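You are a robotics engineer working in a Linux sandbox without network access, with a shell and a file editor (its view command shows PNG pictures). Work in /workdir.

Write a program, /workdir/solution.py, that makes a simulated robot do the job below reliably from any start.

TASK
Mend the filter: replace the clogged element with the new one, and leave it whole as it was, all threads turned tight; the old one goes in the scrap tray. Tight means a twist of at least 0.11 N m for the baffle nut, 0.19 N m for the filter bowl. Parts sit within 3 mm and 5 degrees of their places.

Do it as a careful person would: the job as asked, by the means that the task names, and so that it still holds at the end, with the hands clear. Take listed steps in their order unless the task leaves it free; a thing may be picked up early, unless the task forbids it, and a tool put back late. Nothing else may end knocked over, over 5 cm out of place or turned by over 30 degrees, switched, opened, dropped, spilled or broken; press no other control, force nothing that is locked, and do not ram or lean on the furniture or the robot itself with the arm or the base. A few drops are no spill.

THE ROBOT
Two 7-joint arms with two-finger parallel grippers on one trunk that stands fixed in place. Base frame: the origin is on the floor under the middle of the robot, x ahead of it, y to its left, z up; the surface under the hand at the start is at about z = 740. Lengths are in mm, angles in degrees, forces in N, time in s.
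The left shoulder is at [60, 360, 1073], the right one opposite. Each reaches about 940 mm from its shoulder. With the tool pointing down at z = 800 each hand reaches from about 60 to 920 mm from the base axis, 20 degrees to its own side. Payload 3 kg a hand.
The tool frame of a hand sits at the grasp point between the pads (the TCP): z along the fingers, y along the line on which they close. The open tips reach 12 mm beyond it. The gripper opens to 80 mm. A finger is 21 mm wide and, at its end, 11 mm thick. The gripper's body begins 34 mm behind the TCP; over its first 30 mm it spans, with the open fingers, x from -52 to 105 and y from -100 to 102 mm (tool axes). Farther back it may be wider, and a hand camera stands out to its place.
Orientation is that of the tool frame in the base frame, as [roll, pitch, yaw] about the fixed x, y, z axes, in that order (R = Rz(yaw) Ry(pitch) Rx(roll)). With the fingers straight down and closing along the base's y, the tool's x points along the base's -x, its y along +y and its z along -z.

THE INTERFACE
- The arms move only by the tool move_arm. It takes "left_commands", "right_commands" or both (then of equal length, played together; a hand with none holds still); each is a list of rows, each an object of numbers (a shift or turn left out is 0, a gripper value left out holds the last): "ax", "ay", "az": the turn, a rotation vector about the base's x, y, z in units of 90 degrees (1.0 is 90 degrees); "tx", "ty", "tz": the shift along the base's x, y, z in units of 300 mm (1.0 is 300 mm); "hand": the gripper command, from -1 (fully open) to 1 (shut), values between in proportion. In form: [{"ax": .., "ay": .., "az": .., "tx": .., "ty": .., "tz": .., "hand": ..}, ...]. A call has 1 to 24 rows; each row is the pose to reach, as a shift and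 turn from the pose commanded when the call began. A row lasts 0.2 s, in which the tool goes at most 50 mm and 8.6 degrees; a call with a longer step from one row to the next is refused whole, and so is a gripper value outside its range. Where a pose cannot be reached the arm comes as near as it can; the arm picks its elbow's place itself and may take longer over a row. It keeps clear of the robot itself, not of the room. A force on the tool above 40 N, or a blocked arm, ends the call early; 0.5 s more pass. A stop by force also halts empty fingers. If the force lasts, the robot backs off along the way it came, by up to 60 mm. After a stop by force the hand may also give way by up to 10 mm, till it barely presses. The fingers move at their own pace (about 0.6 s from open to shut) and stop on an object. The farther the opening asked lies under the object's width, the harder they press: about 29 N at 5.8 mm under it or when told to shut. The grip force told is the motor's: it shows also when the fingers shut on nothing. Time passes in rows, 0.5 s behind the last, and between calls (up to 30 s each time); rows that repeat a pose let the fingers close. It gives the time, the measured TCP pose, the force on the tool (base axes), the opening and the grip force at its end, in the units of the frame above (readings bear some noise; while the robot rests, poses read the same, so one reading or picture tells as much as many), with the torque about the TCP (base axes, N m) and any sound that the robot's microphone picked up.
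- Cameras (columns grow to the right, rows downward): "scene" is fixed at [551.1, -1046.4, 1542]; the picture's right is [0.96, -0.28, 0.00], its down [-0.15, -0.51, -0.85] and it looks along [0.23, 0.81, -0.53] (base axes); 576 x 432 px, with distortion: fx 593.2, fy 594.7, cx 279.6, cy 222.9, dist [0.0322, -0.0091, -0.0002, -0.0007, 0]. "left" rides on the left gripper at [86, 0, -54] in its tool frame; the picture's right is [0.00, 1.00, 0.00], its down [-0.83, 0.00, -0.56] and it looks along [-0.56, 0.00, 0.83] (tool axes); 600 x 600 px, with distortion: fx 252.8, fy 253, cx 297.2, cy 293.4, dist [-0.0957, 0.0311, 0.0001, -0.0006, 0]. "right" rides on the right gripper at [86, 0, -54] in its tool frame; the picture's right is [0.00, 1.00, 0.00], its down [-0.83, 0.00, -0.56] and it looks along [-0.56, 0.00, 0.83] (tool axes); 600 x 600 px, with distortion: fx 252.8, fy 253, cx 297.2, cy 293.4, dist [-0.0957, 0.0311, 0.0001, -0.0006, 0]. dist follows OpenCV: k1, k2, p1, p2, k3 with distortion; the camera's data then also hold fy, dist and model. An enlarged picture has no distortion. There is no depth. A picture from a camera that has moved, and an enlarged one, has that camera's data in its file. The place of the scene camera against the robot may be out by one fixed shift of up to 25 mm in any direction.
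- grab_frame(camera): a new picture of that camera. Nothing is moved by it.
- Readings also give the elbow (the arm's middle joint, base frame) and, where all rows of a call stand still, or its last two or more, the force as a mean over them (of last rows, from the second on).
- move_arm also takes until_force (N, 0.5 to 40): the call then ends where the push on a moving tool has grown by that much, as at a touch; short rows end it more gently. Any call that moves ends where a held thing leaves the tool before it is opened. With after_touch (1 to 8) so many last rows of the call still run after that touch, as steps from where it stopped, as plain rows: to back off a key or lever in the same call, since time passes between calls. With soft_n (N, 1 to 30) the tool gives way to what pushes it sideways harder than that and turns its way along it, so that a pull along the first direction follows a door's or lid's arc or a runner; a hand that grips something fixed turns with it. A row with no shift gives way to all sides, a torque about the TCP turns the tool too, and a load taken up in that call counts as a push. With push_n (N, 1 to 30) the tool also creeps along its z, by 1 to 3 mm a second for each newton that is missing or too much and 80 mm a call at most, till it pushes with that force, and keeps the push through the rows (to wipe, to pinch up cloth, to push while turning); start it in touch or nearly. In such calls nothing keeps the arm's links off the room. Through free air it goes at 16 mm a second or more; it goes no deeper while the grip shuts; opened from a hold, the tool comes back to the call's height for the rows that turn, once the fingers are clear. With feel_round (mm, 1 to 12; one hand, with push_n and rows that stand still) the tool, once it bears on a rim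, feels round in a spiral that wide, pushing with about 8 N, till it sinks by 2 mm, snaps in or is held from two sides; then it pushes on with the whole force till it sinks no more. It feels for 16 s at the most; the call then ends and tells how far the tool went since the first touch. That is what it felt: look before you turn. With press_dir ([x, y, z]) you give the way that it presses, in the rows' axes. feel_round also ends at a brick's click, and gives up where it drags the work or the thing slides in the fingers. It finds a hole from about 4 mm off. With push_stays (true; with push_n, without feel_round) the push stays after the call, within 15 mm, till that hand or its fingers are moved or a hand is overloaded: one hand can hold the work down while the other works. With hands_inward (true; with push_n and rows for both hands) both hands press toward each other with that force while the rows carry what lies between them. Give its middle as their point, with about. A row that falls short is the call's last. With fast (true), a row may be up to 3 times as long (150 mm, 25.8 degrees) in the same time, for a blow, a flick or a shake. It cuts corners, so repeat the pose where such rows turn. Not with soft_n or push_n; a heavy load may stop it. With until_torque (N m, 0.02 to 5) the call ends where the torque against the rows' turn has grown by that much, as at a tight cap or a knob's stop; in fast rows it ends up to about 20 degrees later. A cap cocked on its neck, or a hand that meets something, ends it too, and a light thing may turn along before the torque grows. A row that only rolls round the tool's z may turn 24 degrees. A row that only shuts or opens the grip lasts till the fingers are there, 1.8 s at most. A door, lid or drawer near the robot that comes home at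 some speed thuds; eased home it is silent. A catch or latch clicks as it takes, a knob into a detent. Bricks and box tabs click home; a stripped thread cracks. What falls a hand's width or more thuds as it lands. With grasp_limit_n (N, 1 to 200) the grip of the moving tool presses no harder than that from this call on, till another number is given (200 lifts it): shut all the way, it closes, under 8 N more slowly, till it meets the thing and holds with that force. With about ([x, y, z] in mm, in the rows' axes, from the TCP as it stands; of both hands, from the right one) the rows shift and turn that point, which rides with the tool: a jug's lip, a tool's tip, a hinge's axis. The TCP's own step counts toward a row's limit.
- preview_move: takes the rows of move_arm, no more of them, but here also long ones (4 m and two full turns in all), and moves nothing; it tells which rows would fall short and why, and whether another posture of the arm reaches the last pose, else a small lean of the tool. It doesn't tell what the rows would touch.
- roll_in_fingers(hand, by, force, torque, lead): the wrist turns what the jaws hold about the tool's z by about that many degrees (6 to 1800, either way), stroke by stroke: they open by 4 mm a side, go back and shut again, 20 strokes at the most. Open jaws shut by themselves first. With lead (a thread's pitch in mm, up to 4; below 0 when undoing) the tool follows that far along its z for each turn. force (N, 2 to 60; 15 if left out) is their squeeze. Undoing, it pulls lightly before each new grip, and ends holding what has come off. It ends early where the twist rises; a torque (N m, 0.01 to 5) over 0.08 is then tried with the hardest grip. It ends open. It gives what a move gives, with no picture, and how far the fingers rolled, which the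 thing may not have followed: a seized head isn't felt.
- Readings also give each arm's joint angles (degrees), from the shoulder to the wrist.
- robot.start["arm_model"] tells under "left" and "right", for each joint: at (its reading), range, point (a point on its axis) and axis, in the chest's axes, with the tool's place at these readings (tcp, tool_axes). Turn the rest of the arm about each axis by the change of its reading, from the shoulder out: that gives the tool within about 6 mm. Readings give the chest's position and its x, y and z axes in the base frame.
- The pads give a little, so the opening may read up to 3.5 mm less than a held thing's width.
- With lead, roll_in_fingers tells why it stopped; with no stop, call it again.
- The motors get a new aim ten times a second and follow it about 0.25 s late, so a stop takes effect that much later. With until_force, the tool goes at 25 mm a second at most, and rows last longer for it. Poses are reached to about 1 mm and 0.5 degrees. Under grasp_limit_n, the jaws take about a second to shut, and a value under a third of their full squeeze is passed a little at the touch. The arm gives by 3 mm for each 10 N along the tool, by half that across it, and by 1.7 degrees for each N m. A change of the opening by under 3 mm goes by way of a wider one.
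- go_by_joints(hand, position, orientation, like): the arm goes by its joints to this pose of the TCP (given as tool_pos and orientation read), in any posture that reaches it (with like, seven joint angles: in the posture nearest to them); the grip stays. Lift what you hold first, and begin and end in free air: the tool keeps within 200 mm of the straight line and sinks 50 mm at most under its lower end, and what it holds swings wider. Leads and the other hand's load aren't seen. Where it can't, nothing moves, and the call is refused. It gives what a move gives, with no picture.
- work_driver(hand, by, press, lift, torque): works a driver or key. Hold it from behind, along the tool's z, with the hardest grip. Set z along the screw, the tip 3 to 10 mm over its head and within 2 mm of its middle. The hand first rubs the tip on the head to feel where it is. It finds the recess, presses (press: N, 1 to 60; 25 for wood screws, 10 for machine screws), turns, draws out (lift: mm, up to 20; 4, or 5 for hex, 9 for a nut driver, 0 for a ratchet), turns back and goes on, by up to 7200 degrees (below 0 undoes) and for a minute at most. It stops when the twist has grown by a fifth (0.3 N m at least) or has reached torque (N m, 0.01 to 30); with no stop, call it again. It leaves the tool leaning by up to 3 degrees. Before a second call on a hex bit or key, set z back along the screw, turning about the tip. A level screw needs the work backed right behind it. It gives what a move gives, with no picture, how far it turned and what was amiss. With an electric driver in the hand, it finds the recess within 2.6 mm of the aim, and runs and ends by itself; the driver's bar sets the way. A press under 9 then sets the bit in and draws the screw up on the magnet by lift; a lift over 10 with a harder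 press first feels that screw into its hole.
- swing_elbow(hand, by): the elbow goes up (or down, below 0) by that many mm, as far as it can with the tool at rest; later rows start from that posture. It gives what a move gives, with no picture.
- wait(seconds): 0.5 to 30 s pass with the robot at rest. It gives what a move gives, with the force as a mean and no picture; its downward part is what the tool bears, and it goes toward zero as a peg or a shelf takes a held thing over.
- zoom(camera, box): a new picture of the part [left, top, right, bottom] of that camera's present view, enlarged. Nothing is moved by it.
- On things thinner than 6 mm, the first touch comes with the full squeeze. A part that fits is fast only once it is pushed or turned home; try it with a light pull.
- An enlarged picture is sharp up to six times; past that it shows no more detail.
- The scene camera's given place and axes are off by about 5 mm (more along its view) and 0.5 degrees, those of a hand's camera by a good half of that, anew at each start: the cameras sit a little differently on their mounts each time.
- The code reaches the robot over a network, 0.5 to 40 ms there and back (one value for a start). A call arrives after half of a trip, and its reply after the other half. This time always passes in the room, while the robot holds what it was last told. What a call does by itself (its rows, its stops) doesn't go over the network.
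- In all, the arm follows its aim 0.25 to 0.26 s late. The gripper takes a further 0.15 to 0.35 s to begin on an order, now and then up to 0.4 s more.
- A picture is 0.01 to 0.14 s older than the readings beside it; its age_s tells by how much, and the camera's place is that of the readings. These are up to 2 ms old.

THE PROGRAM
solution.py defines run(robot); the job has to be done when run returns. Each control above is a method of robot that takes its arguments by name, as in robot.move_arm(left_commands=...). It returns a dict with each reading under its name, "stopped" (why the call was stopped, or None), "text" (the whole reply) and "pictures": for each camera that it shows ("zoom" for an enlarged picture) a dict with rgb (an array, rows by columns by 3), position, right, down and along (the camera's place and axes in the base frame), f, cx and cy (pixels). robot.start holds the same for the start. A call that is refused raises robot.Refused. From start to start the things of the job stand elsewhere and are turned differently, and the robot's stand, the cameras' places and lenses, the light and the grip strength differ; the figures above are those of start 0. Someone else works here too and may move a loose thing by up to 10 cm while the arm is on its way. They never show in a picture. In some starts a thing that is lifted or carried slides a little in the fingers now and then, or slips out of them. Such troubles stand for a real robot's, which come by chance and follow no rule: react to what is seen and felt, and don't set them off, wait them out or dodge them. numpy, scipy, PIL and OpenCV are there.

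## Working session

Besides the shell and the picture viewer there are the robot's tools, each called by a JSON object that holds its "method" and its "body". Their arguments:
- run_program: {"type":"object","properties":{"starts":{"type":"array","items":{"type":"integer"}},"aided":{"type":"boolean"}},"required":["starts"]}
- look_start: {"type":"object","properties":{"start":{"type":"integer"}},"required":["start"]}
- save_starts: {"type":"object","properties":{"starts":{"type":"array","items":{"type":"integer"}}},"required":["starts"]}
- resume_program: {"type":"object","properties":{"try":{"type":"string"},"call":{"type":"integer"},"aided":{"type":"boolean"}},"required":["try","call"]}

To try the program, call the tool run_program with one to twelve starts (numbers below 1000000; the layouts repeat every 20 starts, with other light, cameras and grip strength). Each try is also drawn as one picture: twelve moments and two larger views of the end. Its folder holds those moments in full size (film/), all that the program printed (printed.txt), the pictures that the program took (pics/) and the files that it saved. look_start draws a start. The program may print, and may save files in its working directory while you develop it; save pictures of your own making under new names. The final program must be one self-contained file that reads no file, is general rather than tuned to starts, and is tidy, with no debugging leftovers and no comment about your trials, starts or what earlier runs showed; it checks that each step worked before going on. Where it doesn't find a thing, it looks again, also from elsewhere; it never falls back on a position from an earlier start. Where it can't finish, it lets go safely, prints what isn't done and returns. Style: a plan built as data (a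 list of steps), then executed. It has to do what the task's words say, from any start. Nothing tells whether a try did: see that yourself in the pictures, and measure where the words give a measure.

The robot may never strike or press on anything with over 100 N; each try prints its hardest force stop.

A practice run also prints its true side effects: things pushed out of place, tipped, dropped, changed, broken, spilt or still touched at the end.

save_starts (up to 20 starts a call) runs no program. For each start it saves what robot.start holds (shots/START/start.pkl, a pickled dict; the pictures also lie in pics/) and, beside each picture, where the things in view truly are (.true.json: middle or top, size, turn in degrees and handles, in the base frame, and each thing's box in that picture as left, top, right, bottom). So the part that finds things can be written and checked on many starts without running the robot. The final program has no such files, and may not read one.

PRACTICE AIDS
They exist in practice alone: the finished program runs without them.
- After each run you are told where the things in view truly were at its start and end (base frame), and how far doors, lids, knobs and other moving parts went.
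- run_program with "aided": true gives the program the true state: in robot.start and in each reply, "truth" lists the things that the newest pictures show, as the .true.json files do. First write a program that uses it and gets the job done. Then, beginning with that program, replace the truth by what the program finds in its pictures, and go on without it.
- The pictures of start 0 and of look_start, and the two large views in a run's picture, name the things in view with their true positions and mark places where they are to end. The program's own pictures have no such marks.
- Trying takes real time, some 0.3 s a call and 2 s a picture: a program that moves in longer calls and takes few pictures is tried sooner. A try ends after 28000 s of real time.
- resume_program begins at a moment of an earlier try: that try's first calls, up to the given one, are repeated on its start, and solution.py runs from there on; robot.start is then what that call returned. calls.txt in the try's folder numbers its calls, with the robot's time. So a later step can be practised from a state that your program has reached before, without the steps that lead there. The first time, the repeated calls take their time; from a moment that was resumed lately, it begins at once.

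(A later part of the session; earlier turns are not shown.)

```bash
cd /workdir; sed -n 1,430p dev/p4.py
```

```text
# ----------------------------------------------------------------------------- choosing grips

# Where a part is to be let go, and at which angles of its axis from upright.
Goal = namedtuple("Goal", "kind xy floor tips")
# How far from the part's foot the pads meet it, by what angle they are turned from lying flat
# on it, how wide they open first, and how far from their middle they take it.
Pinch = namedtuple("Pinch", "along skew opening aside", defaults=[0])
Grip = namedtuple("Grip", "hand stance hold pinch")
YAWS = np.arange(0, 360, 10)
LEANS = np.r_[-48:-16:8, -16:16:4, 16:49:8]


def cheapest(options, penalty):
    """Of (cost, option), the least once its penalty, which is slow to work out, is added."""
    least = (np.inf, None)
    for cost, option in sorted(options, key=lambda pair: pair[0]):
        if cost >= least[0]:
            break
        least = min(least, (cost + penalty(option), option), key=lambda pair: pair[0])
    return least


def are_alike(grip, other):
    apart = np.abs(grip.stance - other.stance)
    return grip.hand is other.hand and np.all(apart < [15, 15, 15, 25, 10])


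def strain(hand, stances, slack=0):
    """How awkward each stance is for the arm."""
    off_middle = np.abs(stances[:, 3] - hand.middle_yaw(stances))
    spare = np.minimum(hand.spare_reach(stances), hand.spare_reach(raised(stances, 120)))
    cost = (stances[:, 4] / 12) ** 2 + (off_middle / 100) ** 2 + np.maximum(0, 15 - spare) / 5
    return np.where((off_middle < WRIST_PLAY) & (spare > -slack), cost, np.inf)


def crowding(hand, stance, gaps, obstacles):
    """How tight the way straight down to the stance is, and the fingers' way between the gaps."""
    standing, least = [body.top > BENCH + SCREW_TOP + 1 for body in obstacles], ROOMY
    for heights in ([0], [20, 50, 100]):
        near, low = hand.clearance(raised(stance, np.array(heights)), hand_skin(*gaps), obstacles)
        if np.any(near < 2.5) or np.any(low < 2):
            return np.inf
        least = near[standing].min(initial=least)
    return (ROOMY - least) ** 2 / 20


def lowest(part, tip):
    """Height of the part's lowest point over its foot when it is tipped by so much."""
    sin, _, cos = direction(tip, 0)
    return min(min(low * cos, high * cos) - radius * abs(sin) for radius, low, high in part.drums)


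def grips_on(part, pose, yaws, lean, pinch):
    """(stances, hold) with the pads on the part but the finger tips clear of what it lies on."""
    place = pose.foot + pinch.along * pose.axis
    stances = stance_for(PAD + [pinch.aside, 0, 0], place, yaws, lean)
    tips = stances[:, 2] - [10, 0, 12] @ np.abs(direction(lean, 0))
    floor = pose.foot[2] + lowest(part, angle_between(pose.axis, UP))
    stances = raised(stances, np.maximum(0, floor + 3 - tips))
    return stances, hold_of(pose, stances[0] - [0, 0, 0, pinch.skew, 0])


def rough_pinches(part):
    """The further ways to take a lying part that will do for merely shifting it."""
    if part.height > part.opening:
        ways = product([part.middle, part.height / 2.5, part.grip], range(-30, 31, 15))
        return [Pinch(along, skew, part.opening + abs(skew) * 3 // 5) for along, skew in ways]
    skews = np.arange(-90, 90, 15)
    spans = np.abs(direction(skews, 0)) @ [part.height, 0, 2 * part.radius]
    return [Pinch(part.height / 2, skew, round(span + 14), aside)
            for (skew, span), aside in product(zip(skews, spans), (0, -6, 6))
            if not aside or abs(skew) > 45]


def pinches_on(part, lying, shifting):
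    """(cost, pinch) for the usual way to take the part, and for those that need less room."""
    pinches = [Pinch(part.grip, 0, part.opening)]
    if part in (OLD, NEW) and not lying:
        # A pinch at the very top is less sure, but lifts the gripper over what stands close by.
        pinches.append(Pinch(part.height - 4, 0, part.opening))
    # Beside a wall the fingers find room only with the part near the edge of their pads.
    tight = [pinch._replace(opening=round(2 * part.radius + 9), aside=aside)
             for pinch, aside in product(pinches, [0] if lying else [0, -6, 6])]
    if lying and shifting:
        pinches += rough_pinches(part)
    for pinch in pinches + tight:
        off_grip = max(pinch.along - part.grip, (part.grip - pinch.along) / 5) + abs(pinch.aside)
        yield off_grip + min(abs(pinch.skew), 20) + 22 * (pinch in tight), pinch


def grip_options(hand, part, pose, goal):
    """(cost, grip) for each way in which the hand might take the part."""
    lying = is_lying(pose)
    poses = [pose, end_for_end(part, pose)] if lying and part in (OLD, NEW) else [pose]
    fans = heading(pose.axis) + np.array([[0], [180]]) if lying else [YAWS]
    pinches = pinches_on(part, lying, goal.kind == "shift")
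    for (extra, pinch), pose, yaws, lean in product(pinches, poses, fans, LEANS):
        stances, hold = grips_on(part, pose, hand.unwrap(pose.foot, yaws + pinch.skew), lean, pinch)
        for cost, stance in zip(strain(hand, stances) + extra, stances):
            yield cost, Grip(hand, stance, hold, pinch)


def landing(hand, part, hold, goal, obstacles, slack=0):
    """(cost, stance) for the best way to let the part go at the goal."""
    most_lean = 20 if part.thread and goal.kind == "filter" else MOST_LEAN
    tip_cost = 1 / 30 if goal.kind == "tray" else 1 / 2
    options, gripped = [], hold.foot + part.grip * hold.axis
    for tip in {side * tip for tip in goal.tips for side in (-1, 1)}:
        lean = wrap(tip + slant_of(hold))
        if abs(lean) < most_lean:
            height = goal.floor - lowest(part, tip) + part.grip * direction(tip, 0)[2]
            place = np.r_[goal.xy, height]
            stances = stance_for(gripped, place, hand.unwrap(place, YAWS), lean)
            costs = strain(hand, stances, slack) + tip_cost * (abs(tip) - min(goal.tips))
            if goal.kind == "shift" and 45 < abs(tip) < 135:
                # A lying part is easiest to stand up with its top toward the shoulder.
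                tops = heading(attitude(stances).apply(hold.axis))
                costs += (wrap(tops - heading(hand.shoulder - place)) / 25) ** 2
            options += zip(costs, stances)
    gaps = part.width, part.width + RELEASE
    return cheapest(options, lambda stance: crowding(hand, stance, gaps, obstacles))


# ----------------------------------------------------------------------------- the bench

class Scene:
    """What is known of the bench. A part that is held or lost has no entry in poses."""

    def __init__(self):
        self.corners = self.stand = self.tray = None
        self.furniture, self.taken, self.poses, self.last_seen = [], [], {}, {}

    def margin(self, xy):
        """How far in from the bench's edges."""
        return np.minimum(xy - self.corners[0], self.corners[1] - xy).min(-1)

    def on_filter(self, xy, within=8):
        return distance(xy[:2], self.stand[0]) < within

    def place_stand(self, xy, yaw):
        """Note where the stand is, with the filter on it whole."""
        self.stand = (xy.copy(), yaw)
        for part in (BOWL, NUT, OLD):
            self.stack(part, part.seat)

    def stack(self, part, height):
        """Note that the part is on the filter, with its foot so high over the bench."""
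        self.poses[part] = upright(self.stand[0], BENCH + height)

    def lose(self, part):
        if part in self.poses:
            self.last_seen[part] = middle_of(part, self.poses.pop(part))[:2]

    def in_tray(self, place):
        return Box.standing(self.tray[0], TRAY, self.tray[1]).covers(place[..., :2], 8)

    def floor_at(self, xy):
        on_plate = Box.standing(self.stand[0], PLATE, self.stand[1]).covers(xy, -6)
        return BENCH + PLATE[2] * on_plate + TRAY_FLOOR * self.in_tray(xy)

    def fixtures(self):
        """The stand, the filter's head and what is screwed on it, and the furniture."""
        return self.furniture + (stand_solids(*self.stand) if self.stand else [])

    def obstacles(self, but=None, at=None):
        """All that a hand may hit, but for one part and, at the filter, what stands on its axis."""
        bodies = self.fixtures() + (tray_solids(*self.tray) if self.tray else [])
        bodies += [drum for part, pose in self.poses.items() if part is not but
                   for drum in solids(part, pose)]
        if at is not None and self.on_filter(at):
            return [body for body in bodies
                    if isinstance(body, Box) or not self.on_filter(body.centre)]
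        return bodies

    def bowl_range(self):
        """The space that the bowl, the one tall loose thing, may fill if someone moves it."""
        if BOWL not in self.poses or self.on_filter(self.poses[BOWL].foot):
            return []
        return [Drum(upright(self.poses[BOWL].foot), BOWL.radius + 100, 0, BOWL.height)]

    def free_spot(self, part, hands, near, elbow_room):
        """Bare bench near that place, well in from the edges and in easy reach of these hands."""
        points = bench_chart(15, BENCH + 15).points.reshape(-1, 3)
        room = np.min([body.distance(points) for body in self.obstacles(part) + self.taken], axis=0)
        margin = self.margin(points[:, :2])
        stances = np.c_[points, np.zeros((len(points), 2))]
        spare = np.min([hand.spare_reach(stances) for hand in hands], axis=0)
        lacks = np.maximum([elbow_room - room, 200 - margin, 105 - margin, 40 - spare], 0)
        cost = distance(points[:, :2], near) + [5, 1.2, 12, 10] @ lacks
        cost[np.minimum(room, margin) < part.radius + 25] = np.inf
        if cost.min() == np.inf:
            raise Trouble(f"there is no room to put the {part.name} down")
        return points[cost.argmin(), :2]


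# ----------------------------------------------------------------------------- the job

# Where a search looks from: (x, y) from the place searched, and the hand's yaw.
LOOKOUTS = ((-110, 0, 0), (0, -140, 70), (0, 140, -70), (20, 0, 180),
            (-130, -280, 0), (-130, 280, 0))
HAND_CLEAR, LOAD_CLEAR = 110, 48  # how high over the bench an empty hand and a load travel
STROKE = 270  # how far a thread is turned with one grip
TRIES = 7  # at each step of the plan


class Job:
    def __init__(self, robot):
        self.robot, self.scene = robot, Scene()
        self.hands = [Hand(robot, "left", 1), Hand(robot, "right", -1)]
        self.worker = None  # the hand that does the screwing
        self.seated_at = {}  # how high each threaded part was seen to sit before it was undone
        self.found_at = {}  # where the searches for each part have ended
        self.tried = []  # the grips that came to nothing

    # ---- moving about

    def by_nearness(self, xy):
        return sorted(self.hands, key=lambda hand: distance(hand.shoulder[:2], xy))

    def parking(self, hand):
        return np.array([520.0, 400 * hand.side, BENCH + 280, 0, 0])

    def make_way(self, hand):
        for other in self.hands:
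            if other is not hand and distance(other.point, self.parking(other)[:3]) > 20:
                self.go_over(other, self.parking(other))

    def travel(self, hand, stance):
        self.make_way(hand)
        self.go_over(hand, stance)

    def go_over(self, hand, stance):
        """Bring the hand over the stance, clear even of what may have been moved; loads go low."""
        obstacles, skin = self.scene.obstacles() + self.scene.bowl_range(), hand.skin()
        way = np.vstack([hand.stance, spaced([hand.stance, stance], 10, 6)])
        unchecked = np.ones(len(way), bool)
        for _ in range(60):
            way = hand.drawn_in(way, -4)
            near, low = hand.clearance(way[unchecked], skin, obstacles)
            too_low = low < (LOAD_CLEAR if hand.part else HAND_CLEAR)
            unchecked[unchecked] = (near < 12).any(0) | too_low
            if not unchecked.any():
                hand.follow(spaced([hand.stance, *way], 25 if hand.part else 35, 8))
                return
            unchecked = binary_dilation(unchecked, iterations=3)
            way[unchecked, 2] += 8
            too_high = unchecked & (way[:, 2] > BENCH + 240)
            way[too_high, :2] += 8 * unit(hand.shoulder[:2] - way[too_high, :2])
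        raise Trouble(f"there is no clear way for the {hand.name} hand")

    def rise_clear(self, hand):
        """Straight up, to over all that can stand on the bench or on the filter."""
        if hand.stance[2] < BENCH + 190:
            hand.move(raised(hand.stance, BENCH + 195 - hand.stance[2]), 20)

    # ---- looking

    def lookouts(self, near):
        """The hands as they stand, then brought to one place after another from which to look."""
        yield from sorted(self.hands, key=lambda hand: distance(hand.point[:2], near))
        for dx, dy, yaw in LOOKOUTS:
            xy = near + (dx, dy)
            hand = self.by_nearness(xy)[0]
            with suppress(Trouble):
                self.travel(hand, hand.drawn_in([*xy, BENCH + 250, hand.unwrap(xy, yaw), 0]))
            yield hand

    def search(self, name, near, find):
        for hand in self.lookouts(near):
            found = find(hand)
            if found is not None:
                return found
        raise Trouble(f"the {name} was not found")

    def spot_stand(self, hand):
        chart = bench_chart()
        tones, seen = chart.draw(hand.view(), hand.blinkers() + self.scene.furniture)
        for patch in chart.patches(hue(tones, "blue") & seen, 2000):
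            xy = rectangle(patch)[0]
            if self.scene.margin(xy) > 30:
                found = find_screw_pattern(hand.view(np.r_[xy, BENCH], 110), xy)
                if found is not None:
                    return found
        return None

    def look_for_tray(self):
        near = (self.scene.tray or self.scene.stand)[0]
        self.scene.tray = self.search("scrap tray", near, lambda hand: find_tray(
            hand.view(), hand.blinkers() + self.scene.furniture))

    def examine(self, hand, part, xy, spread):
        """(score, pose) of the part near xy; the score is 0 if what is there cannot be the part."""
        view = hand.view(np.r_[xy, BENCH + part.middle], part.height + spread + 8)
        obstacles = self.scene.obstacles(part)
        fits = fit_resting(view, part, xy, spread, self.scene.floor_at, obstacles)
        return best((score, pose) for score, pose in fits if shows_colour(view, part, pose)
                    and share_in_sight(part, pose, view.eye, obstacles) > 0.55)

    def spot_part(self, hand, part):
        scene = self.scene
        hidden = hand.blinkers() + scene.furniture + stand_solids(*scene.stand)[1:]
        hidden += [drum for other, pose in scene.poses.items() for drum in solids(other, pose)]
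        spots = likely_spots(hand.view(), part.colour, hidden, scene.margin)
        spread = 30 if part is BOWL else 18  # of the bowl, only the collar's rim may show dark
        fits = [self.examine(hand, part, xy, spread) for xy in spots[:3]]
        if hand.filter_axis is not None and part in scene.last_seen:
            score, height = self.height_on_filter(hand, part, part.mouth + 4 - part.seat)
            if abs(height - part.perch) < 3:
                height = part.perch
            fits.append((score - 0.1, upright(scene.stand[0], BENCH + height)))
        return fits

    def locate(self, part):
        """The part's pose. Views that agree speak for a place, earlier vain finds against it."""
        if part in self.scene.poses:
            return self.scene.poses[part]
        fits, earlier = [], self.found_at.setdefault(part, [])

        def merit(score, pose):
            def count(poses):
                return sum(distance(middle_of(part, pose), middle_of(part, p)) < 10 for p in poses)

            return score + 0.04 * (count(fit[1] for fit in fits) - 1) - 0.1 * count(earlier), pose

        for hand in self.lookouts(self.scene.last_seen.get(part, self.scene.stand[0])):
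            fits += [fit for fit in self.spot_part(hand, part) if fit[0] > LIKELY]
            score, pose = best(merit(*fit) for fit in fits)
            if score > SURE:
                break
        if not fits:
            raise Trouble(f"the {part.name} was not found")
        self.scene.poses[part] = pose
        earlier.append(pose)
        return pose

    def is_unmoved(self, hand, part, spread):
        """Look at a loose part on the way to it, unless something stands in the camera's way."""
        pose, obstacles = self.scene.poses[part], self.scene.obstacles(part)
        point, rotation = hand.measured()
        hidden = share_in_sight(part, pose, point + rotation.apply(CAMERA), obstacles) < 0.65
        return hidden or self.look_again(hand, part, spread)

    def look_again(self, hand, part, spread):
        """Take a loose part's pose afresh, searching if it is gone. True if it has not moved."""
        before = self.scene.poses[part]
        self.scene.lose(part)
        score, pose = self.examine(hand, part, self.scene.last_seen[part], spread)
        if score < LIKELY:
            self.rise_clear(hand)
            self.locate(part)
            return False
        self.scene.poses[part] = pose
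        alike = pose.axis @ before.axis
        shift = distance(middle_of(part, pose), middle_of(part, before))
        return (alike if part.thread else abs(alike)) > 0.95 and shift < 0.6 * spread

    def height_on_filter(self, hand, part, most):
        """(score, height over the bench) of the part's foot, from its seat to so far over it."""
        low, high = BENCH + part.seat - 2, BENCH + part.seat + most
        middle = np.r_[hand.filter_axis, (low + high) / 2 + 0.7 * part.height]
        view = hand.view(middle, 35 + 0.4 * part.height + most / 2)
        score, pose = fit_on_axis(view, part, hand.filter_axis, low, high)
        return score * shows_colour(view, part, pose), pose.foot[2] - BENCH

    def measure_stand(self, hand):
        """Find the filter's axis, and how the hand's camera sits, by three views of the screws."""
        (xy, yaw), sightings = self.scene.stand, []
        for twist in (-100, 0, 100):
            self.travel(hand, hand.drawn_in([*xy, BENCH + 195, hand.middle_yaw(xy) + twist, 0]))
            view = hand.view(np.r_[xy, BENCH + 20], 95)
            pattern = find_screw_pattern(view, xy)
            screws = find_screws(view, pattern[0] if pattern else xy, yaw)
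            sightings += [(view.picture, *screw) for screw in screws]
        if len(sightings) < 6:
            raise Trouble("too few of the stand's screws could be seen")
        mount, xy, yaw, error = solve_mount(sightings, xy, yaw)
        if error > 1.0:
            raise Trouble("the views of the stand do not agree")
        hand.mount, hand.filter_axis = mount, xy
        if hand is self.worker:
            self.scene.place_stand(xy, yaw)

    # ---- carrying

    def choose_grip(self, part, pose, goals):
        """The best grip for the first of the goals that any grip can serve, and that goal."""
        around_part, tightness = self.scene.obstacles(part, pose.foot), {}

        def held(grip):
            return (grip.hand, *np.round(np.ravel(grip.hold), 1))

        def penalty(grip):
            repeats = sum(are_alike(grip, old) for old in self.tried)
            if repeats > 2 or any(are_alike(grip, old) for old in beyond_reach):
                return np.inf
            here = (grip.hand, grip.pinch, *grip.stance.round())
            if here not in tightness:
                gaps = part.thinnest, grip.pinch.opening
                tightness[here] = crowding(grip.hand, grip.stance, gaps, around_part)
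            if tightness[here] < np.inf and held(grip) not in arrival:
                arrival[held(grip)] = landing(grip.hand, part, grip.hold, goal, around_goal)
            return tightness[here] + arrival.get(held(grip), [np.inf])[0] + 15 * repeats

        for goal in goals:
            around_goal = self.scene.obstacles(part, goal.xy)
            arrival, beyond_reach = {}, []
            options = [(cost + 8 * (hand is not self.worker), grip) for hand in self.hands
                       for cost, grip in grip_options(hand, part, pose, goal)]
            while len(beyond_reach) < 6 and (grip := cheapest(options, penalty)[1]):
                self.make_way(grip.hand)
                ends = grip.stance, arrival[held(grip)][1]
                if grip.hand.can_reach([raised(end, mm) for end in ends for mm in (90, 0, 90)]):
                    return grip, goal
                beyond_reach.append(grip)
        return None, None

    def aim(self, part, grip):
        """The chosen grip, brought to where the part is now known to be."""
        pose, (yaw, lean) = self.scene.poses[part], grip.stance[3:]
        if self.scene.on_filter(pose.foot):
            pose = upright(grip.hand.filter_axis, pose.foot[2])
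        if pose.axis @ carried(grip.hold, grip.stance - [0, 0, 0, grip.pinch.skew, 0]).axis < 0:
            pose = end_for_end(part, pose)
        if is_lying(pose):
            yaw += wrap(2 * (heading(pose.axis) + grip.pinch.skew - yaw)) / 2
        stances, hold = grips_on(part, pose, [yaw], lean, grip.pinch)
        return grip._replace(stance=stances[0], hold=hold)

    def take(self, part, grip):
```

```bash
cd /workdir; sed -n 430,840p dev/p4.py
```

```text
    def take(self, part, grip):
        """Close the hand on the part; False if on the way it is seen to have been moved."""
        hand, loose = grip.hand, not self.scene.on_filter(self.scene.poses[part].foot)
        over = 15 + max(part.height - part.grip, part.radius)
        self.tried.append(grip)
        if hand.filter_axis is None:
            self.measure_stand(hand)
        self.travel(hand, grip.stance)
        hand.open(grip.pinch.opening)
        if loose and not self.is_unmoved(hand, part, 12):
            return False
        hand.move(raised(self.aim(part, grip).stance, over + 15), 15)
        if loose and not self.is_unmoved(hand, part, 6):
            return False
        grip = self.aim(part, grip)
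        hand.settle(raised(grip.stance, over))
        self.scene.lose(part)
        if hand.move(grip.stance, 5, until_force=6):
            raise Trouble(f"the fingers met something on their way to the {part.name}")
        hand.shut_on(part)
        if not grip.pinch.skew and hand.reading("finger_gap") > 2 * part.radius + 1.5:
            raise Trouble(f"the {part.name} sits askew in the fingers")
        hand.part, hand.hold = part, grip.hold
        self.tried.pop()
        return True

    def land(self, hand, goal):
        obstacles = self.scene.obstacles(hand.part, goal.xy)
        stance = landing(hand, hand.part, hand.hold, goal, obstacles, slack=5)[1]
        if stance is None:
            raise Trouble(f"the {hand.part.name} cannot be put down as it is held")
        return stance

    def check_goal(self, hand, goal):
        """The goal, or another in its stead if the tray has been moved or the spot is taken."""
        if goal.kind == "tray":
            if not shows_tray(hand.view(), *self.scene.tray, hand.blinkers()):
                self.look_for_tray()
            return self.tray_goal()
        if not is_bare(hand.view(), goal.xy, hand.blinkers()):
            self.scene.taken.append(Box.standing(goal.xy, (30, 30, 40), 0))
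            return self.bench_goal(hand.part, [hand], goal.xy, goal.kind, goal.tips)
        return goal

    def put_down(self, hand, goal):
        """Set the held part on the bench or in the tray, by touch, and see how it rests."""
        part, stance = hand.part, self.land(hand, goal)
        for _ in range(3):
            self.travel(hand, raised(stance, 90 if goal.kind == "tray" else 0))
            checked = self.check_goal(hand, goal)
            if distance(checked.xy, goal.xy) < 8:
                break
            goal, stance = checked, self.land(hand, checked)
        if distance(hand.point[:2], stance[:2]) > 15:
            self.travel(hand, stance)
        hand.move(raised(stance, 50 if goal.kind == "tray" else 25), 15)
        if not hand.move(raised(stance, 10), 5, until_force=4):
            hand.move(raised(stance, -12), 2, until_force=4)
        self.scene.poses[part] = carried(hand.hold, stance)
        hand.let_go()
        self.travel(hand, hand.drawn_in(raised(hand.stance * [1, 1, 1, 1, 0], 80)))
        self.look_again(hand, part, 12)

    def is_down(self, hand, goal):
        """Whether the held part is at the goal's height; the camera tells if it has only slid."""
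        if hand.load_pose().foot[2] < goal.floor + 2:
            return True
        part = hand.part
        score, height = self.height_on_filter(hand, part, part.mouth + 4 - part.seat)
        return score > LIKELY and BENCH + height < goal.floor + 2.5

    def put_on_filter(self, hand, goal):
        """Lower the held part over the stem until it rests, feeling for the way if it catches."""
        part, (yaw, lean) = hand.part, self.land(hand, goal)[3:]
        resting = stance_for(hand.hold.foot, np.r_[hand.filter_axis, goal.floor], yaw, lean)
        above = raised(resting, BENCH + part.mouth + 12 - goal.floor)
        self.travel(hand, above)
        hand.settle(above)
        hand.move(raised(resting, -5), 2.5, until_force=5)
        for feels_left in (2, 1, 0):
            if self.is_down(hand, goal):
                break
            if not feels_left:
                hand.move(above, 5)
                raise Trouble(f"the {part.name} does not go onto the filter")
            hand.follow(np.array([hand.stance] * 3), push_n=8, feel_round=4, press_dir=[0, 0, -1])
        self.scene.stack(part, goal.floor - BENCH)
        hand.let_go()
        hand.move(raised(hand.stance, 25 + part.height - part.grip), 12)
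        height = self.inspect(part)
        if abs(BENCH + height - goal.floor) > 3:
            self.scene.stack(part, height)

    def bench_goal(self, part, hands, near, kind="bench", tips=()):
        """A free spot; a part that is left lying needs more room, to be stood up later."""
        tips = tips or range(0, part.steady + 1, 8)
        xy = self.scene.free_spot(part, hands, near, 135 if 45 < tips[0] < 135 else 90)
        return Goal(kind, xy, BENCH, tips)

    def tray_goal(self):
        return Goal("tray", self.scene.tray[0], BENCH + TRAY_FLOOR, (0, 90))

    def filter_goal(self, part):
        return Goal("filter", self.scene.stand[0], BENCH + part.perch, (0,))

    def stopovers(self, part, pose, goal, nearby):
        """Goals on the bench at which the part is stood up, changes hands or just lies free."""
        tip, here = angle_between(pose.axis, UP), middle_of(part, pose)[:2]
        half_way = (104, 116) if part is NUT and tip > 150 else ()
        at_goal = np.array([*goal.xy, BENCH + 100, 0, 0])
        spots = [([hand], here) for hand in self.by_nearness(here)
                 if nearby and hand.spare_reach(at_goal) > 10]
        spots += [(hands, goal.xy) for hands in (self.hands, self.hands[:1], self.hands[1:])]
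        for (kind, tips), spot in product((("stopover", half_way), ("shift", (tip,))), spots):
            yield self.bench_goal(part, *spot, kind, tips)

    def empty_hands(self):
        for hand in self.hands:
            if hand.part:
                tips = [*range(0, hand.part.steady + 1, 8), *(tip for tip, _ in hand.part.rests)]
                self.put_down(hand, self.bench_goal(hand.part, [hand], hand.point[:2], tips=tips))

    def has_arrived(self, part, pose, goal):
        scene, middle = self.scene, middle_of(part, pose)
        if goal.kind == "tray":
            return scene.in_tray(middle)
        if goal.kind == "filter":
            return scene.on_filter(middle) and pose.foot[2] < goal.floor + 3
        return pose.axis[2] > 0.9 and not scene.on_filter(middle, 70) and not scene.in_tray(middle)

    def carry(self, part, goals):
        """Have one go at taking the part to the first goal that it can reach; False if none."""
        grip, goal = self.choose_grip(part, self.scene.poses[part], goals)
        if grip and self.take(part, grip):
            (self.put_on_filter if goal.kind == "filter" else self.put_down)(grip.hand, goal)
        return bool(grip)

    def make_room(self, part):
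        """Move the nearest loose part that is close by this one; False if there is none to move."""
        scene = self.scene
        places = {other: middle_of(other, pose)[:2] for other, pose in scene.poses.items()}
        here = places.pop(part)
        for other, there in sorted(places.items(), key=lambda item: distance(item[1], here)):
            loose = not scene.on_filter(there) and not scene.in_tray(there)
            if loose and distance(there, here) < 80 + other.height:
                scene.taken.append(Box.standing(here, (70, 70, 40), 0))
                tips = [angle_between(scene.poses[other].axis, UP)]
                if self.carry(other, (self.bench_goal(other, [hand], there, "shift", tips)
                                      for hand in self.by_nearness(there))):
                    return True
        return False

    def bring(self, part, make_goal):
        """Take the part to its goal, by way of the bench if it must be stood up or change hands."""
        for round_ in range(8):
            self.empty_hands()
            for other in list(self.scene.last_seen):
                self.locate(other)
            pose = self.locate(part)
            goal = make_goal(pose)
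            if self.has_arrived(part, pose, goal):
                return
            if part.thread and self.scene.on_filter(pose.foot):
                self.unscrew(part)
                continue
            stopovers = self.stopovers(part, pose, goal, nearby=round_ < 3)
            if not self.carry(part, chain([goal], stopovers)) and not self.make_room(part):
                if not self.scene.on_filter(pose.foot):
                    self.scene.lose(part)
                raise Trouble(f"the {part.name} lies where no hand can take it")
        raise Trouble(f"the {part.name} could not be brought to its place")

    # ---- screwing

    def rise(self, part):
        """How far the part is reckoned to stand over its seat."""
        return self.scene.poses[part].foot[2] - BENCH - part.seat

    def on_axis(self, part, rise, yaw):
        """The worker's stance on a part that stands so far over its seat."""
        hand = self.worker
        height = BENCH + part.seat + rise + part.grip + PAD[2]
        return np.array([*hand.filter_axis, height, hand.middle_yaw(hand.filter_axis) + yaw, 0])

    def inspect(self, part):
        """From just over the part on the filter: the height of its foot over the bench."""
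        hand = self.worker
        hand.open(part.opening)
        for yaw in (0, -70, 70):
            stance = raised(self.on_axis(part, 0, yaw), 25 + part.height - part.grip)
            if distance(hand.point[:2], stance[:2]) > 10 or abs(hand.stance[4]) > 2:
                self.travel(hand, stance)
            hand.move(raised(hand.stance, stance[2] - hand.stance[2]), 12)
            hand.settle(stance)
            score, height = self.height_on_filter(hand, part, 14)
            if score > LIKELY:
                return height
        self.scene.lose(part)
        raise Trouble(f"the {part.name} is not seen on the filter")

    def regrip(self, part, yaw):
        hand, stance = self.worker, self.on_axis(part, self.rise(part), yaw)
        hand.open(part.width + RELEASE)
        hand.roll(np.r_[hand.stance[:3], stance[3:]])
        if distance(hand.point, stance[:3]) > 1 and hand.move(stance, 5, until_force=8):
            raise Trouble(f"the fingers met something on their way to the {part.name}")
        hand.shut_on(part)
        self.centre_on_grip()

    def centre_on_grip(self):
        """The fingers draw the hand to the true axis along their closing line: note how far."""
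        hand = self.worker
        point, rotation = hand.measured()
        closing = rotation.apply([0, 1, 0])[:2]
        drawn = (point[:2] - hand.filter_axis) @ closing
        hand.filter_axis = hand.filter_axis + 0.7 * drawn * closing

    def screw(self, part, degrees, **options):
        """Turn the gripped part, following its thread; above 0 undoes. True if stopped early."""
        hand, start, lead = self.worker, self.worker.stance, part.thread.pitch / 360
        end = np.array([*hand.filter_axis, start[2] + lead * degrees, start[3] + degrees, 0])
        stopped = hand.roll(end, **options)
        rise = self.rise(part) + lead * (hand.stance[3] - start[3])
        self.scene.stack(part, part.seat + np.clip(rise, 0, part.thread.length))
        return stopped

    def run_down(self, part):
        """Screw the part down in long strokes, to just short of its seat."""
        for _ in range(12):
            to_go = self.rise(part) / part.thread.pitch * 360 - 40
            if to_go < 5:
                return
            self.regrip(part, STROKE / 2)
            if self.screw(part, -min(STROKE, to_go), until_torque=part.thread.aim):
                return

    def nip_up(self, part):
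        """Turn the part on by a few degrees at a time. True once it bears the twist aimed at."""
        hand, aim = self.worker, part.thread.aim
        for _ in range(2):
            self.regrip(part, STROKE / 2)
            last_yaw, twists = hand.stance[3] - STROKE, [0, 0, 0]
            while hand.stance[3] > last_yaw and len(twists) < STROKE // 3:
                self.screw(part, -3 if twists[-1] > 0.1 else -8)
                twists.append(hand.reading("wrist_torque")[2])
                if np.mean(twists[-3:]) > aim or twists[-1] > aim + 0.12:
                    return True
        return False

    def comes_up(self):
        """Whether the gripped part yields to a light pull."""
        hand, start = self.worker, self.worker.stance
        height = hand.measured()[0][2]
        hand.move(raised(start, 6.5), 1, until_force=6)
        if hand.measured()[0][2] > height + 3:
            return True
        hand.move(start, 2)
        return False

    def lift_off(self, part):
        """Draw the freed part straight up, clear of the thread."""
        hand = self.worker
        self.scene.lose(part)
        hand.part, hand.hold = part, Pose(PAD + part.grip * UP, -UP)
        if hand.move(raised(hand.stance, 10), 4, until_force=12):
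            raise Trouble(f"the {part.name} is caught on the filter")

    # ---- the steps

    def survey(self):
        chart, views = bench_chart(), []
        for hand in self.hands:
            hand.move(np.array([660.0, 200 * hand.side, BENCH + 280, 0, 0]))
        for hand in self.hands:
            view = hand.view()
            tones, seen = chart.draw(view, hand.blinkers())
            hand.grey = hand.grey + np.median(tones[seen], axis=0)
            views.append((View(view.picture, hand.mount, hand.grey), hand.blinkers()))

        def drawings(hidden):
            return [chart.draw(view, own + hidden) for view, own in views]

        scene = self.scene
        scene.furniture = find_board(chart, drawings([]))
        beside_board = drawings(scene.furniture)
        scene.furniture += find_binders(chart, beside_board)
        scene.corners = find_bench(chart, beside_board)
        scene.place_stand(*self.search("filter", np.array([760.0, 0]), self.spot_stand))
        self.worker = min(reversed(self.hands),
                          key=lambda hand: round(distance(hand.shoulder[:2], scene.stand[0]) / 30))
        self.look_for_tray()
        self.locate(NEW)

    def measure_filter(self):
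        self.measure_stand(self.worker)

    def unscrew(self, part):
        """Undo the part and lift it; one that rests on its thread is first turned in a little."""
        thread = part.thread
        if not self.scene.on_filter(self.locate(part).foot):
            return
        self.seated_at.setdefault(part, self.inspect(part))
        jammed = self.rise(part) > thread.length - 0.5
        for _ in range(int((thread.length / thread.pitch + 3) * 360 / STROKE)):
            if jammed:
                self.scene.stack(part, part.perch)
                self.regrip(part, 0)
                self.screw(part, -STROKE / 2, until_torque=thread.aim)
            self.regrip(part, -STROKE / 2)
            guard = {"until_torque": 0.5} if self.rise(part) > thread.pitch else {}
            jammed = self.screw(part, STROKE, **guard)
            self.centre_on_grip()
            if self.rise(part) > thread.length - 0.1 and self.comes_up():
                self.lift_off(part)
                return
        raise Trouble(f"the {part.name} does not come off")

    def set_aside(self, part):
        self.bring(part, lambda pose: self.bench_goal(part, [self.worker], pose.foot[:2]))

    def scrap(self, part):
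        self.look_for_tray()
        self.bring(part, lambda pose: self.tray_goal())

    def fit(self, part):
        self.bring(part, lambda pose: self.filter_goal(part))

    def tighten(self, part):
        self.fit(part)
        if not self.scene.on_filter(self.worker.point, 3):
            self.inspect(part)
        self.run_down(part)
        tight = self.nip_up(part)
        counted, seen = self.rise(part), self.inspect(part) - self.seated_at[part]
        if seen > (1.5 if counted > part.thread.pitch or not tight else 3.5):
            self.scene.stack(part, part.seat + min(seen, part.thread.length))
            self.unscrew(part)
            raise Trouble(f"the {part.name} did not run down to its seat and was taken off again")
        if not tight:
            raise Trouble(f"the {part.name} is not yet tight")
        self.scene.stack(part, part.seat)

    def withdraw(self):
        for hand in self.hands:
            self.rise_clear(hand)
            self.go_over(hand, self.parking(hand))

    # ---- trouble

    def back_off(self):
        """Open and lift each hand that carries nothing, or a thing that the stem keeps safe."""
        for hand in self.hands:
            if hand.part:
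                foot = hand.load_pose().foot
                if not self.scene.on_filter(foot) or foot[2] > BENCH + hand.part.mouth - 2:
                    continue
                self.scene.last_seen[hand.part] = foot[:2]
            if hand.reading("finger_gap") < 60:
                hand.open(max(hand.reading("finger_gap") + RELEASE, 40))
            self.rise_clear(hand)

    def attempt(self, title, action, *parts):
        try:
            action(self, *parts)
            return True
        except (Trouble, Slip, self.robot.Refused) as trouble:
            print(f"{title}: {trouble}")
            if isinstance(trouble, Slip):
                self.scene.last_seen[trouble.part] = trouble.xy
            with suppress(Trouble, self.robot.Refused):
                self.back_off()
            return False

    def carry_out(self, step):
        return any(self.attempt(step.title, step.action, *step.parts) for _ in range(TRIES))

    def give_up(self):
        self.attempt("put down what is held", Job.empty_hands)
        self.attempt("draw the hands clear", Job.withdraw)


Step = namedtuple("Step", "title action parts", defaults=[()])

PLAN = [
    Step("look over the bench", Job.survey),
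    Step("measure where the filter stands", Job.measure_filter),
    Step("unscrew the filter bowl", Job.unscrew, [BOWL]),
    Step("set the filter bowl aside", Job.set_aside, [BOWL]),
    Step("unscrew the baffle nut", Job.unscrew, [NUT]),
    Step("set the baffle nut aside", Job.set_aside, [NUT]),
    Step("put the clogged element in the scrap tray", Job.scrap, [OLD]),
    Step("put the new element on the stem", Job.fit, [NEW]),
    Step("put the baffle nut on", Job.fit, [NUT]),
    Step("screw the baffle nut tight", Job.tighten, [NUT]),
    Step("put the filter bowl on", Job.fit, [BOWL]),
    Step("screw the filter bowl tight", Job.tighten, [BOWL]),
    Step("draw the hands clear", Job.withdraw),
]


def run(robot):
    job = Job(robot)
    for number, step in enumerate(PLAN):
        if not job.carry_out(step):
            job.give_up()
            print("Not done: " + "; ".join(left.title for left in PLAN[number:]) + ".")
            return
    print("The filter is mended.")
```

```bash
cd /workdir; cat dev/data.py; ls runs | tail -12; ls runs/032_start358 | head; cat dev/edit.py; cat dev/s.sh
```

```text
import pickle,json,glob,re,sys,os
from PIL import Image
exec(''.join(open(f'/workdir/dev/p{i}.py').read() for i in (1,2,3,4)))
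np.set_printoptions(suppress=True,precision=1,linewidth=200)
BY={p.name:p for p in (BOWL,NUT,OLD,NEW)}
class Run:
    def __init__(s,run):
        s.run=run; s.meta=pickle.load(open(f'runs/{run}/meta.pkl','rb'))
        calls=[l.split() for l in open(f'runs/{run}/calls.txt')]
        fs=sorted(glob.glob(f'runs/{run}/pics/*_zoom.png'),key=lambda f:int(re.findall(r'(\d+)_zoom',f)[0]))
        s.files=dict(zip(sorted(s.meta),fs)); s.lines=[l for l in open(f'runs/{run}/log.txt') if '   . ' not in l]
    def view(s,n):
        f=s.files[n]; j=json.load(open(f[:-4]+'.json')); m=s.meta[n]
        pic={k:np.array(j[k]) for k in ('position','right','down','along')}; pic.update(f=j.get('f',j.get('fx')),cx=j['cx'],cy=j['cy'],rgb=np.array(Image.open(f).convert('RGB')))
        return View(pic,m['mount'],m['grey'])
    def events(s,kind):
        for l in s.lines:
            m=re.match(r'\s*[\d.]+ %s (\w+ \w+) pic (\d+) '%kind,l)
            if m and int(m[2]) in s.files: yield BY[m[1]],int(m[2]),l
    def truth(s,n,part):
        t=s.meta[n]['truth'].get(part.name); return t and (np.array(t['centre']),t['tilt'])
def runs(*pats): return [Run(os.path.basename(r)) for p in pats for r in sorted(glob.glob('runs/'+p)) if os.path.exists(r+'/meta.pkl')]
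def overlay(view,part,pose,col=(0,255,0),im=None):
    im=view.picture['rgb'].copy() if im is None else im
    p,t,sh=outline(part,Pose(pose.foot[None],pose.axis[None]),view.eye)
    for q in view.project(p[0][sh[0]]): cv2.circle(im,(int(round(q[0])),int(round(q[1]))),2,col,-1)
    return im
def sheet(ims,cols,size,out='pics/z.png'):
    W=Image.new('RGB',(size*cols,size*((len(ims)+cols-1)//cols)))
    for i,im in enumerate(ims): W.paste(Image.fromarray(im).resize((size,size)),(size*(i%cols),size*(i//cols)))
    W.save(out)
def blinkers(m):
    R=Rotation.from_rotvec(m['rot']); own=[Box(m['point']+R.apply(b.centre),b.half+2,R) for b in (Box.between(*x) for x in fingers(m['gap']))]
    if m['part']: h=Pose(*m['hold']); own+=solids(BY[m['part']],Pose(m['point']+R.apply(h.foot),R.apply(h.axis)),4)
    return own
def scene_of(r):
    ch=bench_chart(); V=[]
    for n in sorted(r.files)[:2]:
        v=r.view(n); own=blinkers(r.meta[n]); t,se=ch.draw(v,own); V.append((View(v.picture,np.zeros(6),np.median(t[se],axis=0)),own))
    D=lambda hid:[ch.draw(v,own+hid) for v,own in V]
    s=Scene(); s.furniture=find_board(ch,D([])); b=D(s.furniture); s.furniture+=find_binders(ch,b); s.corners=find_bench(ch,b)
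    st=[l for l in r.lines if 'measure_stand' in l][0]; c=np.array([float(x) for x in re.findall(r'\[(.*?)\]',st)[1].split()])
    s.stand=(c,0); s.tray=(c+[40,220],0); return s
031_start327
031_start330
031_start335
031_start341
032_start324
032_start330
032_start337
032_start347
032_start352
032_start353
032_start358
032_start366
calls.txt
film
film.png
log.txt
meta.pkl
pics
printed.txt
solution.py
def sub(path, old, new, n=1):
    s = open(path).read()
    assert s.count(old) >= 1, (path, old[:60])
    open(path, 'w').write(s.replace(old, new, n))
def between(path, a, b, new):
    s = open(path).read(); i = s.index(a); j = s.index(b, i)
    open(path, 'w').write(s[:i] + new + s[j:])
#!/bin/sh
# s.sh RUN [from-time] [to-time]: the log without the moves
grep -v "^ *[0-9.]*   \. " runs/$1/log.txt | awk -v a=${2:-0} -v b=${3:-99999} '$1>=a && $1<=b' | sed 's/ cpu [0-9.]*$//; s/array//g; s/  */ /g' | cut -c1-${4:-170}
```

```bash
cd /workdir; cat dev/log.py; cat dev/x8.py; tail -60 runs/032_start358/printed.txt | cut -c1-220
```

```text
# ---- development logging (not part of the final program)
import pickle, traceback, time as _time
np.set_printoptions(suppress=True, precision=1, linewidth=200)
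_LOG = open('log.txt', 'w')
_S = dict(t=0, truth={}, n=0, pic=None, job=None)
def L(*a): print('%6.1f' % _S['t'], *a, file=_LOG, flush=True)
class Spy:
    def __init__(s, r): s._r = r; s.start = r.start; s.Refused = r.Refused
    def __getattr__(s, name):
        def f(**k):
            _S['n'] += 1
            if _S['n'] > 1100 or _S["t"] > 1700: raise RuntimeError('dev cap')
            try: r = getattr(s._r, name)(**k)
            except s.Refused as e: L('REFUSED', name, e); raise
            _S['t'] = r.get('time_s', _S['t'])
            for t in r.get('truth') or []: _S['truth'][t['name']] = t
            if name == 'preview_move' and 'short' in r['text']: L('PREVIEW', r['text'][:200])
            if name == 'zoom': _S['pic'] = _S['n']
            if name == 'move_arm':
                h = 'left' if 'left_commands' in k else 'right'; rows = k[h + '_commands']
                ex = ' | '.join(l for l in r['text'].split('\n') if not l.startswith(('left', 'right', 'chest', 'time_s')))
                L('  .', _S['n'], h[0], len(rows), 'H%.2f' % rows[0]['hand'] if 'hand' in rows[0] else '', {a: b for a, b in k.items() if 'comm' not in a} or '', r[h + '_tool_pos'], r[h + '_orientation'], 'F', r[h + '_wrist_force'], 'T', r[h + '_wrist_torque'][2], 'gap', r[h + '_finger_gap'], ex[:260] if ex.count('|') or r['stopped'] or 'sound' in ex else '')
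            return r
        return f
def _true(part):
    t = _S['truth'].get(part.name)
    return t and (np.array(t['centre']), t['tilt'])
def _err(part, pose):
    t = _true(part); c = pose.foot + pose.axis * part.height / 2
    return 'at %s tip %.0f' % (c, angle_between(pose.axis, UP)) + (' err %s truetilt %s' % (c - t[0], t[1]) if t else '')
def _wrap(cls, name, after):
    f = getattr(cls, name)
    def g(*a, **k):
        t0 = _time.process_time(); r = f(*a, **k); L(name, after(r, *a, **k), 'cpu %.1f' % (_time.process_time() - t0)); return r
    setattr(cls, name, g)
_wrap(Job, 'examine', lambda r, j, h, p, xy, s: '%s pic %s %.2f %s' % (p.name, _S['pic'], r[0], _err(p, r[1]) if r[1] else xy))
_wrap(Job, 'height_on_filter', lambda r, j, h, p, *a: '%s pic %s %.2f rise %.2f %s' % (p.name, _S['pic'], r[0], r[1] - p.seat, _true(p)))
_wrap(Job, 'is_down', lambda r, j, h, g: '%s foot %.1f true %s' % (r, h.load_pose().foot[2] - g.floor, _true(h.part)))
_wrap(Job, 'tighten', lambda r, j, p: 'done')
_wrap(Job, 'nip_up', lambda r, j, p: '%s rise %.2f yaw %.0f' % (r, j.rise(p), j.worker.stance[3] - j.worker.middle_yaw(j.worker.filter_axis)))
_wrap(Job, 'measure_stand', lambda r, j, h: '%s %s %s' % (h.name, h.mount, h.filter_axis))
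_wrap(Job, 'choose_grip', lambda r, *a: r[0] and '%s %s slant %.0f %s -> %s %s' % (r[0].hand.name, r[0].stance, slant_of(r[0].hold), tuple(r[0].pinch), r[1].kind, r[1].xy))
_wrap(Job, 'make_room', lambda r, *a: r)
_wrap(Job, 'check_goal', lambda r, *a: '%s %s' % (r.kind, r.xy))
_wrap(Job, 'unscrew', lambda r, j, p: j.worker.filter_axis)
_wrap(Hand, 'can_reach', lambda r, h, s: '%s %s %s' % (r, s[1], s[4]))
_wrap(Job, 'survey', lambda r, j: '%s %s %s' % (j.scene.stand, j.scene.tray, [(b.centre, b.half, heading(b.axes[:, 0])) for b in j.scene.furniture]))
PLAN = [s._replace(action=getattr(Job, s.action.__name__)) for s in PLAN]
_view = Hand.view; _META = {}
def _v(h, *a):
    v = _view(h, *a); p, R = h.measured()
    _META[_S['n']] = dict(hand=h.name, mount=h.mount, grey=h.grey, point=p, rot=R.as_rotvec(), gap=h.reading('finger_gap'), truth=dict(_S['truth']), part=h.part and h.part.name, hold=h.hold and tuple(h.hold), axis=h.filter_axis)
    return v
Hand.view = _v
_co = Job.carry_out
def _carry(j, step):
    L('STEP', step.title); _S['job'] = j
    return _co(j, step)
Job.carry_out = _carry
_print = print
def print(*a, **k):
    if 'file' not in k: L('SAY', *a)
    _print(*a, **k)
_run = run
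def run(robot):
    try: _run(Spy(robot))
    except Exception: L(traceback.format_exc()); _print(traceback.format_exc()[-700:])
    L('END'); pickle.dump(_META, open('meta.pkl', 'wb'))
# practice only: let parts fall from low down right beside the stand or the tray
_D = dict(who=None)
def _tight(j, h):
    global _rng
    if _D['who'] is None:
        seed = int(abs(h.robot.start['left_tool_pos'][0]) * 10 + abs(h.robot.start['right_tool_pos'][1]) * 1000)
        _rng = np.random.default_rng(seed)
        _D['who'] = list(_rng.choice(['baffle nut'] * 4 + ['filter bowl'] + ['new element'] * 2 + ['clogged element'] * 2, 5 if _rng is None else 5)); L('DROPS', _D['who'])
    part = h.part
    if part.name not in _D['who'] or _rng.random() < 0.15: return
    _D['who'].remove(part.name)
    c, tray = j.scene.stand[0], j.scene.tray[0]
    for _ in range(80):
        way = direction(90, _rng.uniform(75, 285))[:2]
        if _rng.random() < (0.75 if part is OLD else 0.25):
            xy = tray + way / np.abs(way / (np.array(TRAY[:2]) + part.radius + _rng.uniform(0, 3))).max()
        else:
            xy = c + way / np.abs(way / (np.array(PLATE[:2]) + _rng.uniform(-6, part.radius + 4))).max()
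        st = np.array([*xy, BENCH + 100, h.middle_yaw(xy) + _rng.uniform(-100, 100), h.stance[4] if _rng.random() < 0.6 else _rng.uniform(-35, 35)])
        if h.spare_reach(st) > 12 and h.spare_reach(raised(st, 100)) > 12: break
    else: return
    j.travel(h, st)
    way = raised(h.stance, -np.arange(0, 200, 4.0))
    near, low = h.clearance(way, np.concatenate([h.skin(), hand_skin(part.width + 16)]), j.scene.obstacles())
    ok = np.logical_and.accumulate((near > 5).all(0) & (low > 10 + _rng.uniform(0, 25))); k = max(ok.sum() - 1, 0)
    h.move(way[k], 12)
    h.send([{'hand': 1 - (h.reading('finger_gap') + 14) / 40}]); L('FORCED DROP', part.name, h.point, h.point[:2] - c)
    h.send([{'tz': 0.1}, {'tz': 0.2}]); h.adopt_measured(h.stance[3]); h.send([{'hand': 1}]); h.check_load()
_pd, _pf = Job.put_down, Job.put_on_filter
def _pd2(j, h, g):
    if g.kind in ('tray', 'bench'): _tight(j, h)
    return _pd(j, h, g)
def _pf2(j, h, g): _tight(j, h); return _pf(j, h, g)
Job.put_down, Job.put_on_filter = _pd2, _pf2
PLAN = PLAN[:9] + PLAN[-1:]
TRIES = 5
set the baffle nut aside: the baffle nut slipped out of the fingers
set the baffle nut aside: the baffle nut could not be brought to its place
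set the baffle nut aside: the baffle nut lies where no hand can take it
set the baffle nut aside: the baffle nut is not seen on the filter
set the baffle nut aside: the baffle nut could not be brought to its place
Not done: set the baffle nut aside; put the clogged element in the scrap tray; put the new element on the stem; put the baffle nut on; draw the hands clear.
```

```bash
cd /workdir; dev/s.sh 032_start358 100 420 210 | head -70
```

```text
 109.2 height_on_filter baffle nut pic 64 0.77 rise 0.20 (([ 765., -100., 856.]), 0)
 194.3 unscrew [765.1 -99.9]
 194.3 STEP set the baffle nut aside
 200.3 FORCED DROP baffle nut [ 720.5 -102.8 876. ] [-45. -2.9]
 202.3 SAY set the baffle nut aside: the baffle nut slipped out of the fingers
 203.4 examine baffle nut pic 113 0.49 at [ 714.9 -107.7 756. ] tip 180 err [ 2.9 -4.7 3. ] truetilt 23
 203.4 examine baffle nut pic 114 0.30 at [777.8 61.2 748. ] tip 180 err [ 65.8 164.2 -5. ] truetilt 23
 203.4 examine baffle nut pic 115 0.39 at [839.9 73.5 748. ] tip 0 err [127.9 176.5 -5. ] truetilt 23
 203.4 height_on_filter baffle nut pic 116 0.00 rise -4.00 (([ 712., -103., 753.]), 23)
 203.4 examine baffle nut pic 118 0.60 at [712.3 -99.9 754.4] tip 102 err [0.3 3.1 1.4] truetilt 23
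 203.4 examine baffle nut pic 119 0.42 at [932.8 573.9 754.4] tip 102 err [220.8 676.9 1.4] truetilt 23
 203.4 can_reach True [710.9 -99.9 758. 1.3 -24. ] [ 779.4 -425.1 758. 120. -24. ]
 203.4 choose_grip right [710.9 -99.9 758. 1.3 -24. ] slant -127 (8.0, np.int64(60), 44, 0) -> shift [ 775. -420.]
 234.9 examine baffle nut pic 123 0.56 at [ 713.4 -102.5 748. ] tip 180 err [ 1.4 0.5 -5. ] truetilt 23
 234.9 can_reach True [ 710.8 -102.5 758.5 180. 48. ] [ 763.2 -429.9 759.4 40. -28. ]
 234.9 choose_grip right [ 710.8 -102.5 758.5 180. 48. ] slant -132 (14, 0, 46, 0) -> stopover [ 775. -420.]
 264.9 examine baffle nut pic 128 0.60 at [ 708.2 -102. 748. ] tip 0 err [-3.8 1. -5. ] truetilt 23
 280.7 can_reach True [ 706.8 -102. 758. 0. -24. ] [ 668.6 -224.8 758. -10. -24. ]
 280.7 choose_grip left [ 706.8 -102. 758. 0. -24. ] slant -24 (14, 0, 46, 0) -> bench [ 670. -225.]
 293.7 measure_stand left [ 0.7 -0.2 -2. 0.1 -0. -0. ] [765.4 -99.6]
 298.1 examine baffle nut pic 139 0.52 at [ 713. -102. 748.] tip 180 err [ 1. 1. -5.] truetilt 23
 298.1 PREVIEW left hand would fall short: row 2, 3 (row 2: the arm is stretched; short by 2.0 mm and 16.0 degrees; another posture of the arm reaches the last pose)
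 298.1 can_reach False [ 710.4 -102. 758.5 -180. 48. ] [656.7 -67.3 759.4 -30. -28. ]
 320.5 can_reach True [ 710.4 -102. 758.5 180. 48. ] [656.7 -82.7 759.4 30. -28. ]
 320.5 choose_grip right [ 710.4 -102. 758.5 180. 48. ] slant -132 (14, 0, 46, 0) -> stopover [670. -75.]
 327.5 examine baffle nut pic 145 0.59 at [ 708.4 -102. 748. ] tip 0 err [-3.6 1. -5. ] truetilt 23
 327.5 can_reach True [ 707. -102. 758. 0. -24.] [ 668.9 -225.9 758. 40. -24. ]
 327.5 choose_grip right [ 707. -102. 758. 0. -24.] slant -24 (14, 0, 46, 0) -> bench [ 670. -225.]
 351.9 examine baffle nut pic 150 0.55 at [ 713.5 -102.2 748. ] tip 180 err [ 1.5 0.8 -5. ] truetilt 23
 372.4 can_reach True [ 710.9 -102.2 758.5 -180. 48. ] [656.7 -67.3 759.4 -30. -28. ]
 372.4 choose_grip left [ 710.9 -102.2 758.5 -180. 48. ] slant -132 (14, 0, 46, 0) -> stopover [670. -75.]
 379.3 examine baffle nut pic 155 0.63 at [ 718.4 -104.8 756. ] tip 0 err [ 6.4 -1.8 3. ] truetilt 23
 405.1 can_reach True [ 711.5 -104.8 766. 0. -24. ] [ 769.7 -379.4 758. 40. -24. ]
 405.1 choose_grip right [ 711.5 -104.8 766. 0. -24. ] slant -24 (14, 0, 41, -6) -> bench [ 775. -375.]
 411.1 examine baffle nut pic 160 0.59 at [ 713. -102.2 748. ] tip 180 err [ 1. 0.8 -5. ] truetilt 23
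```

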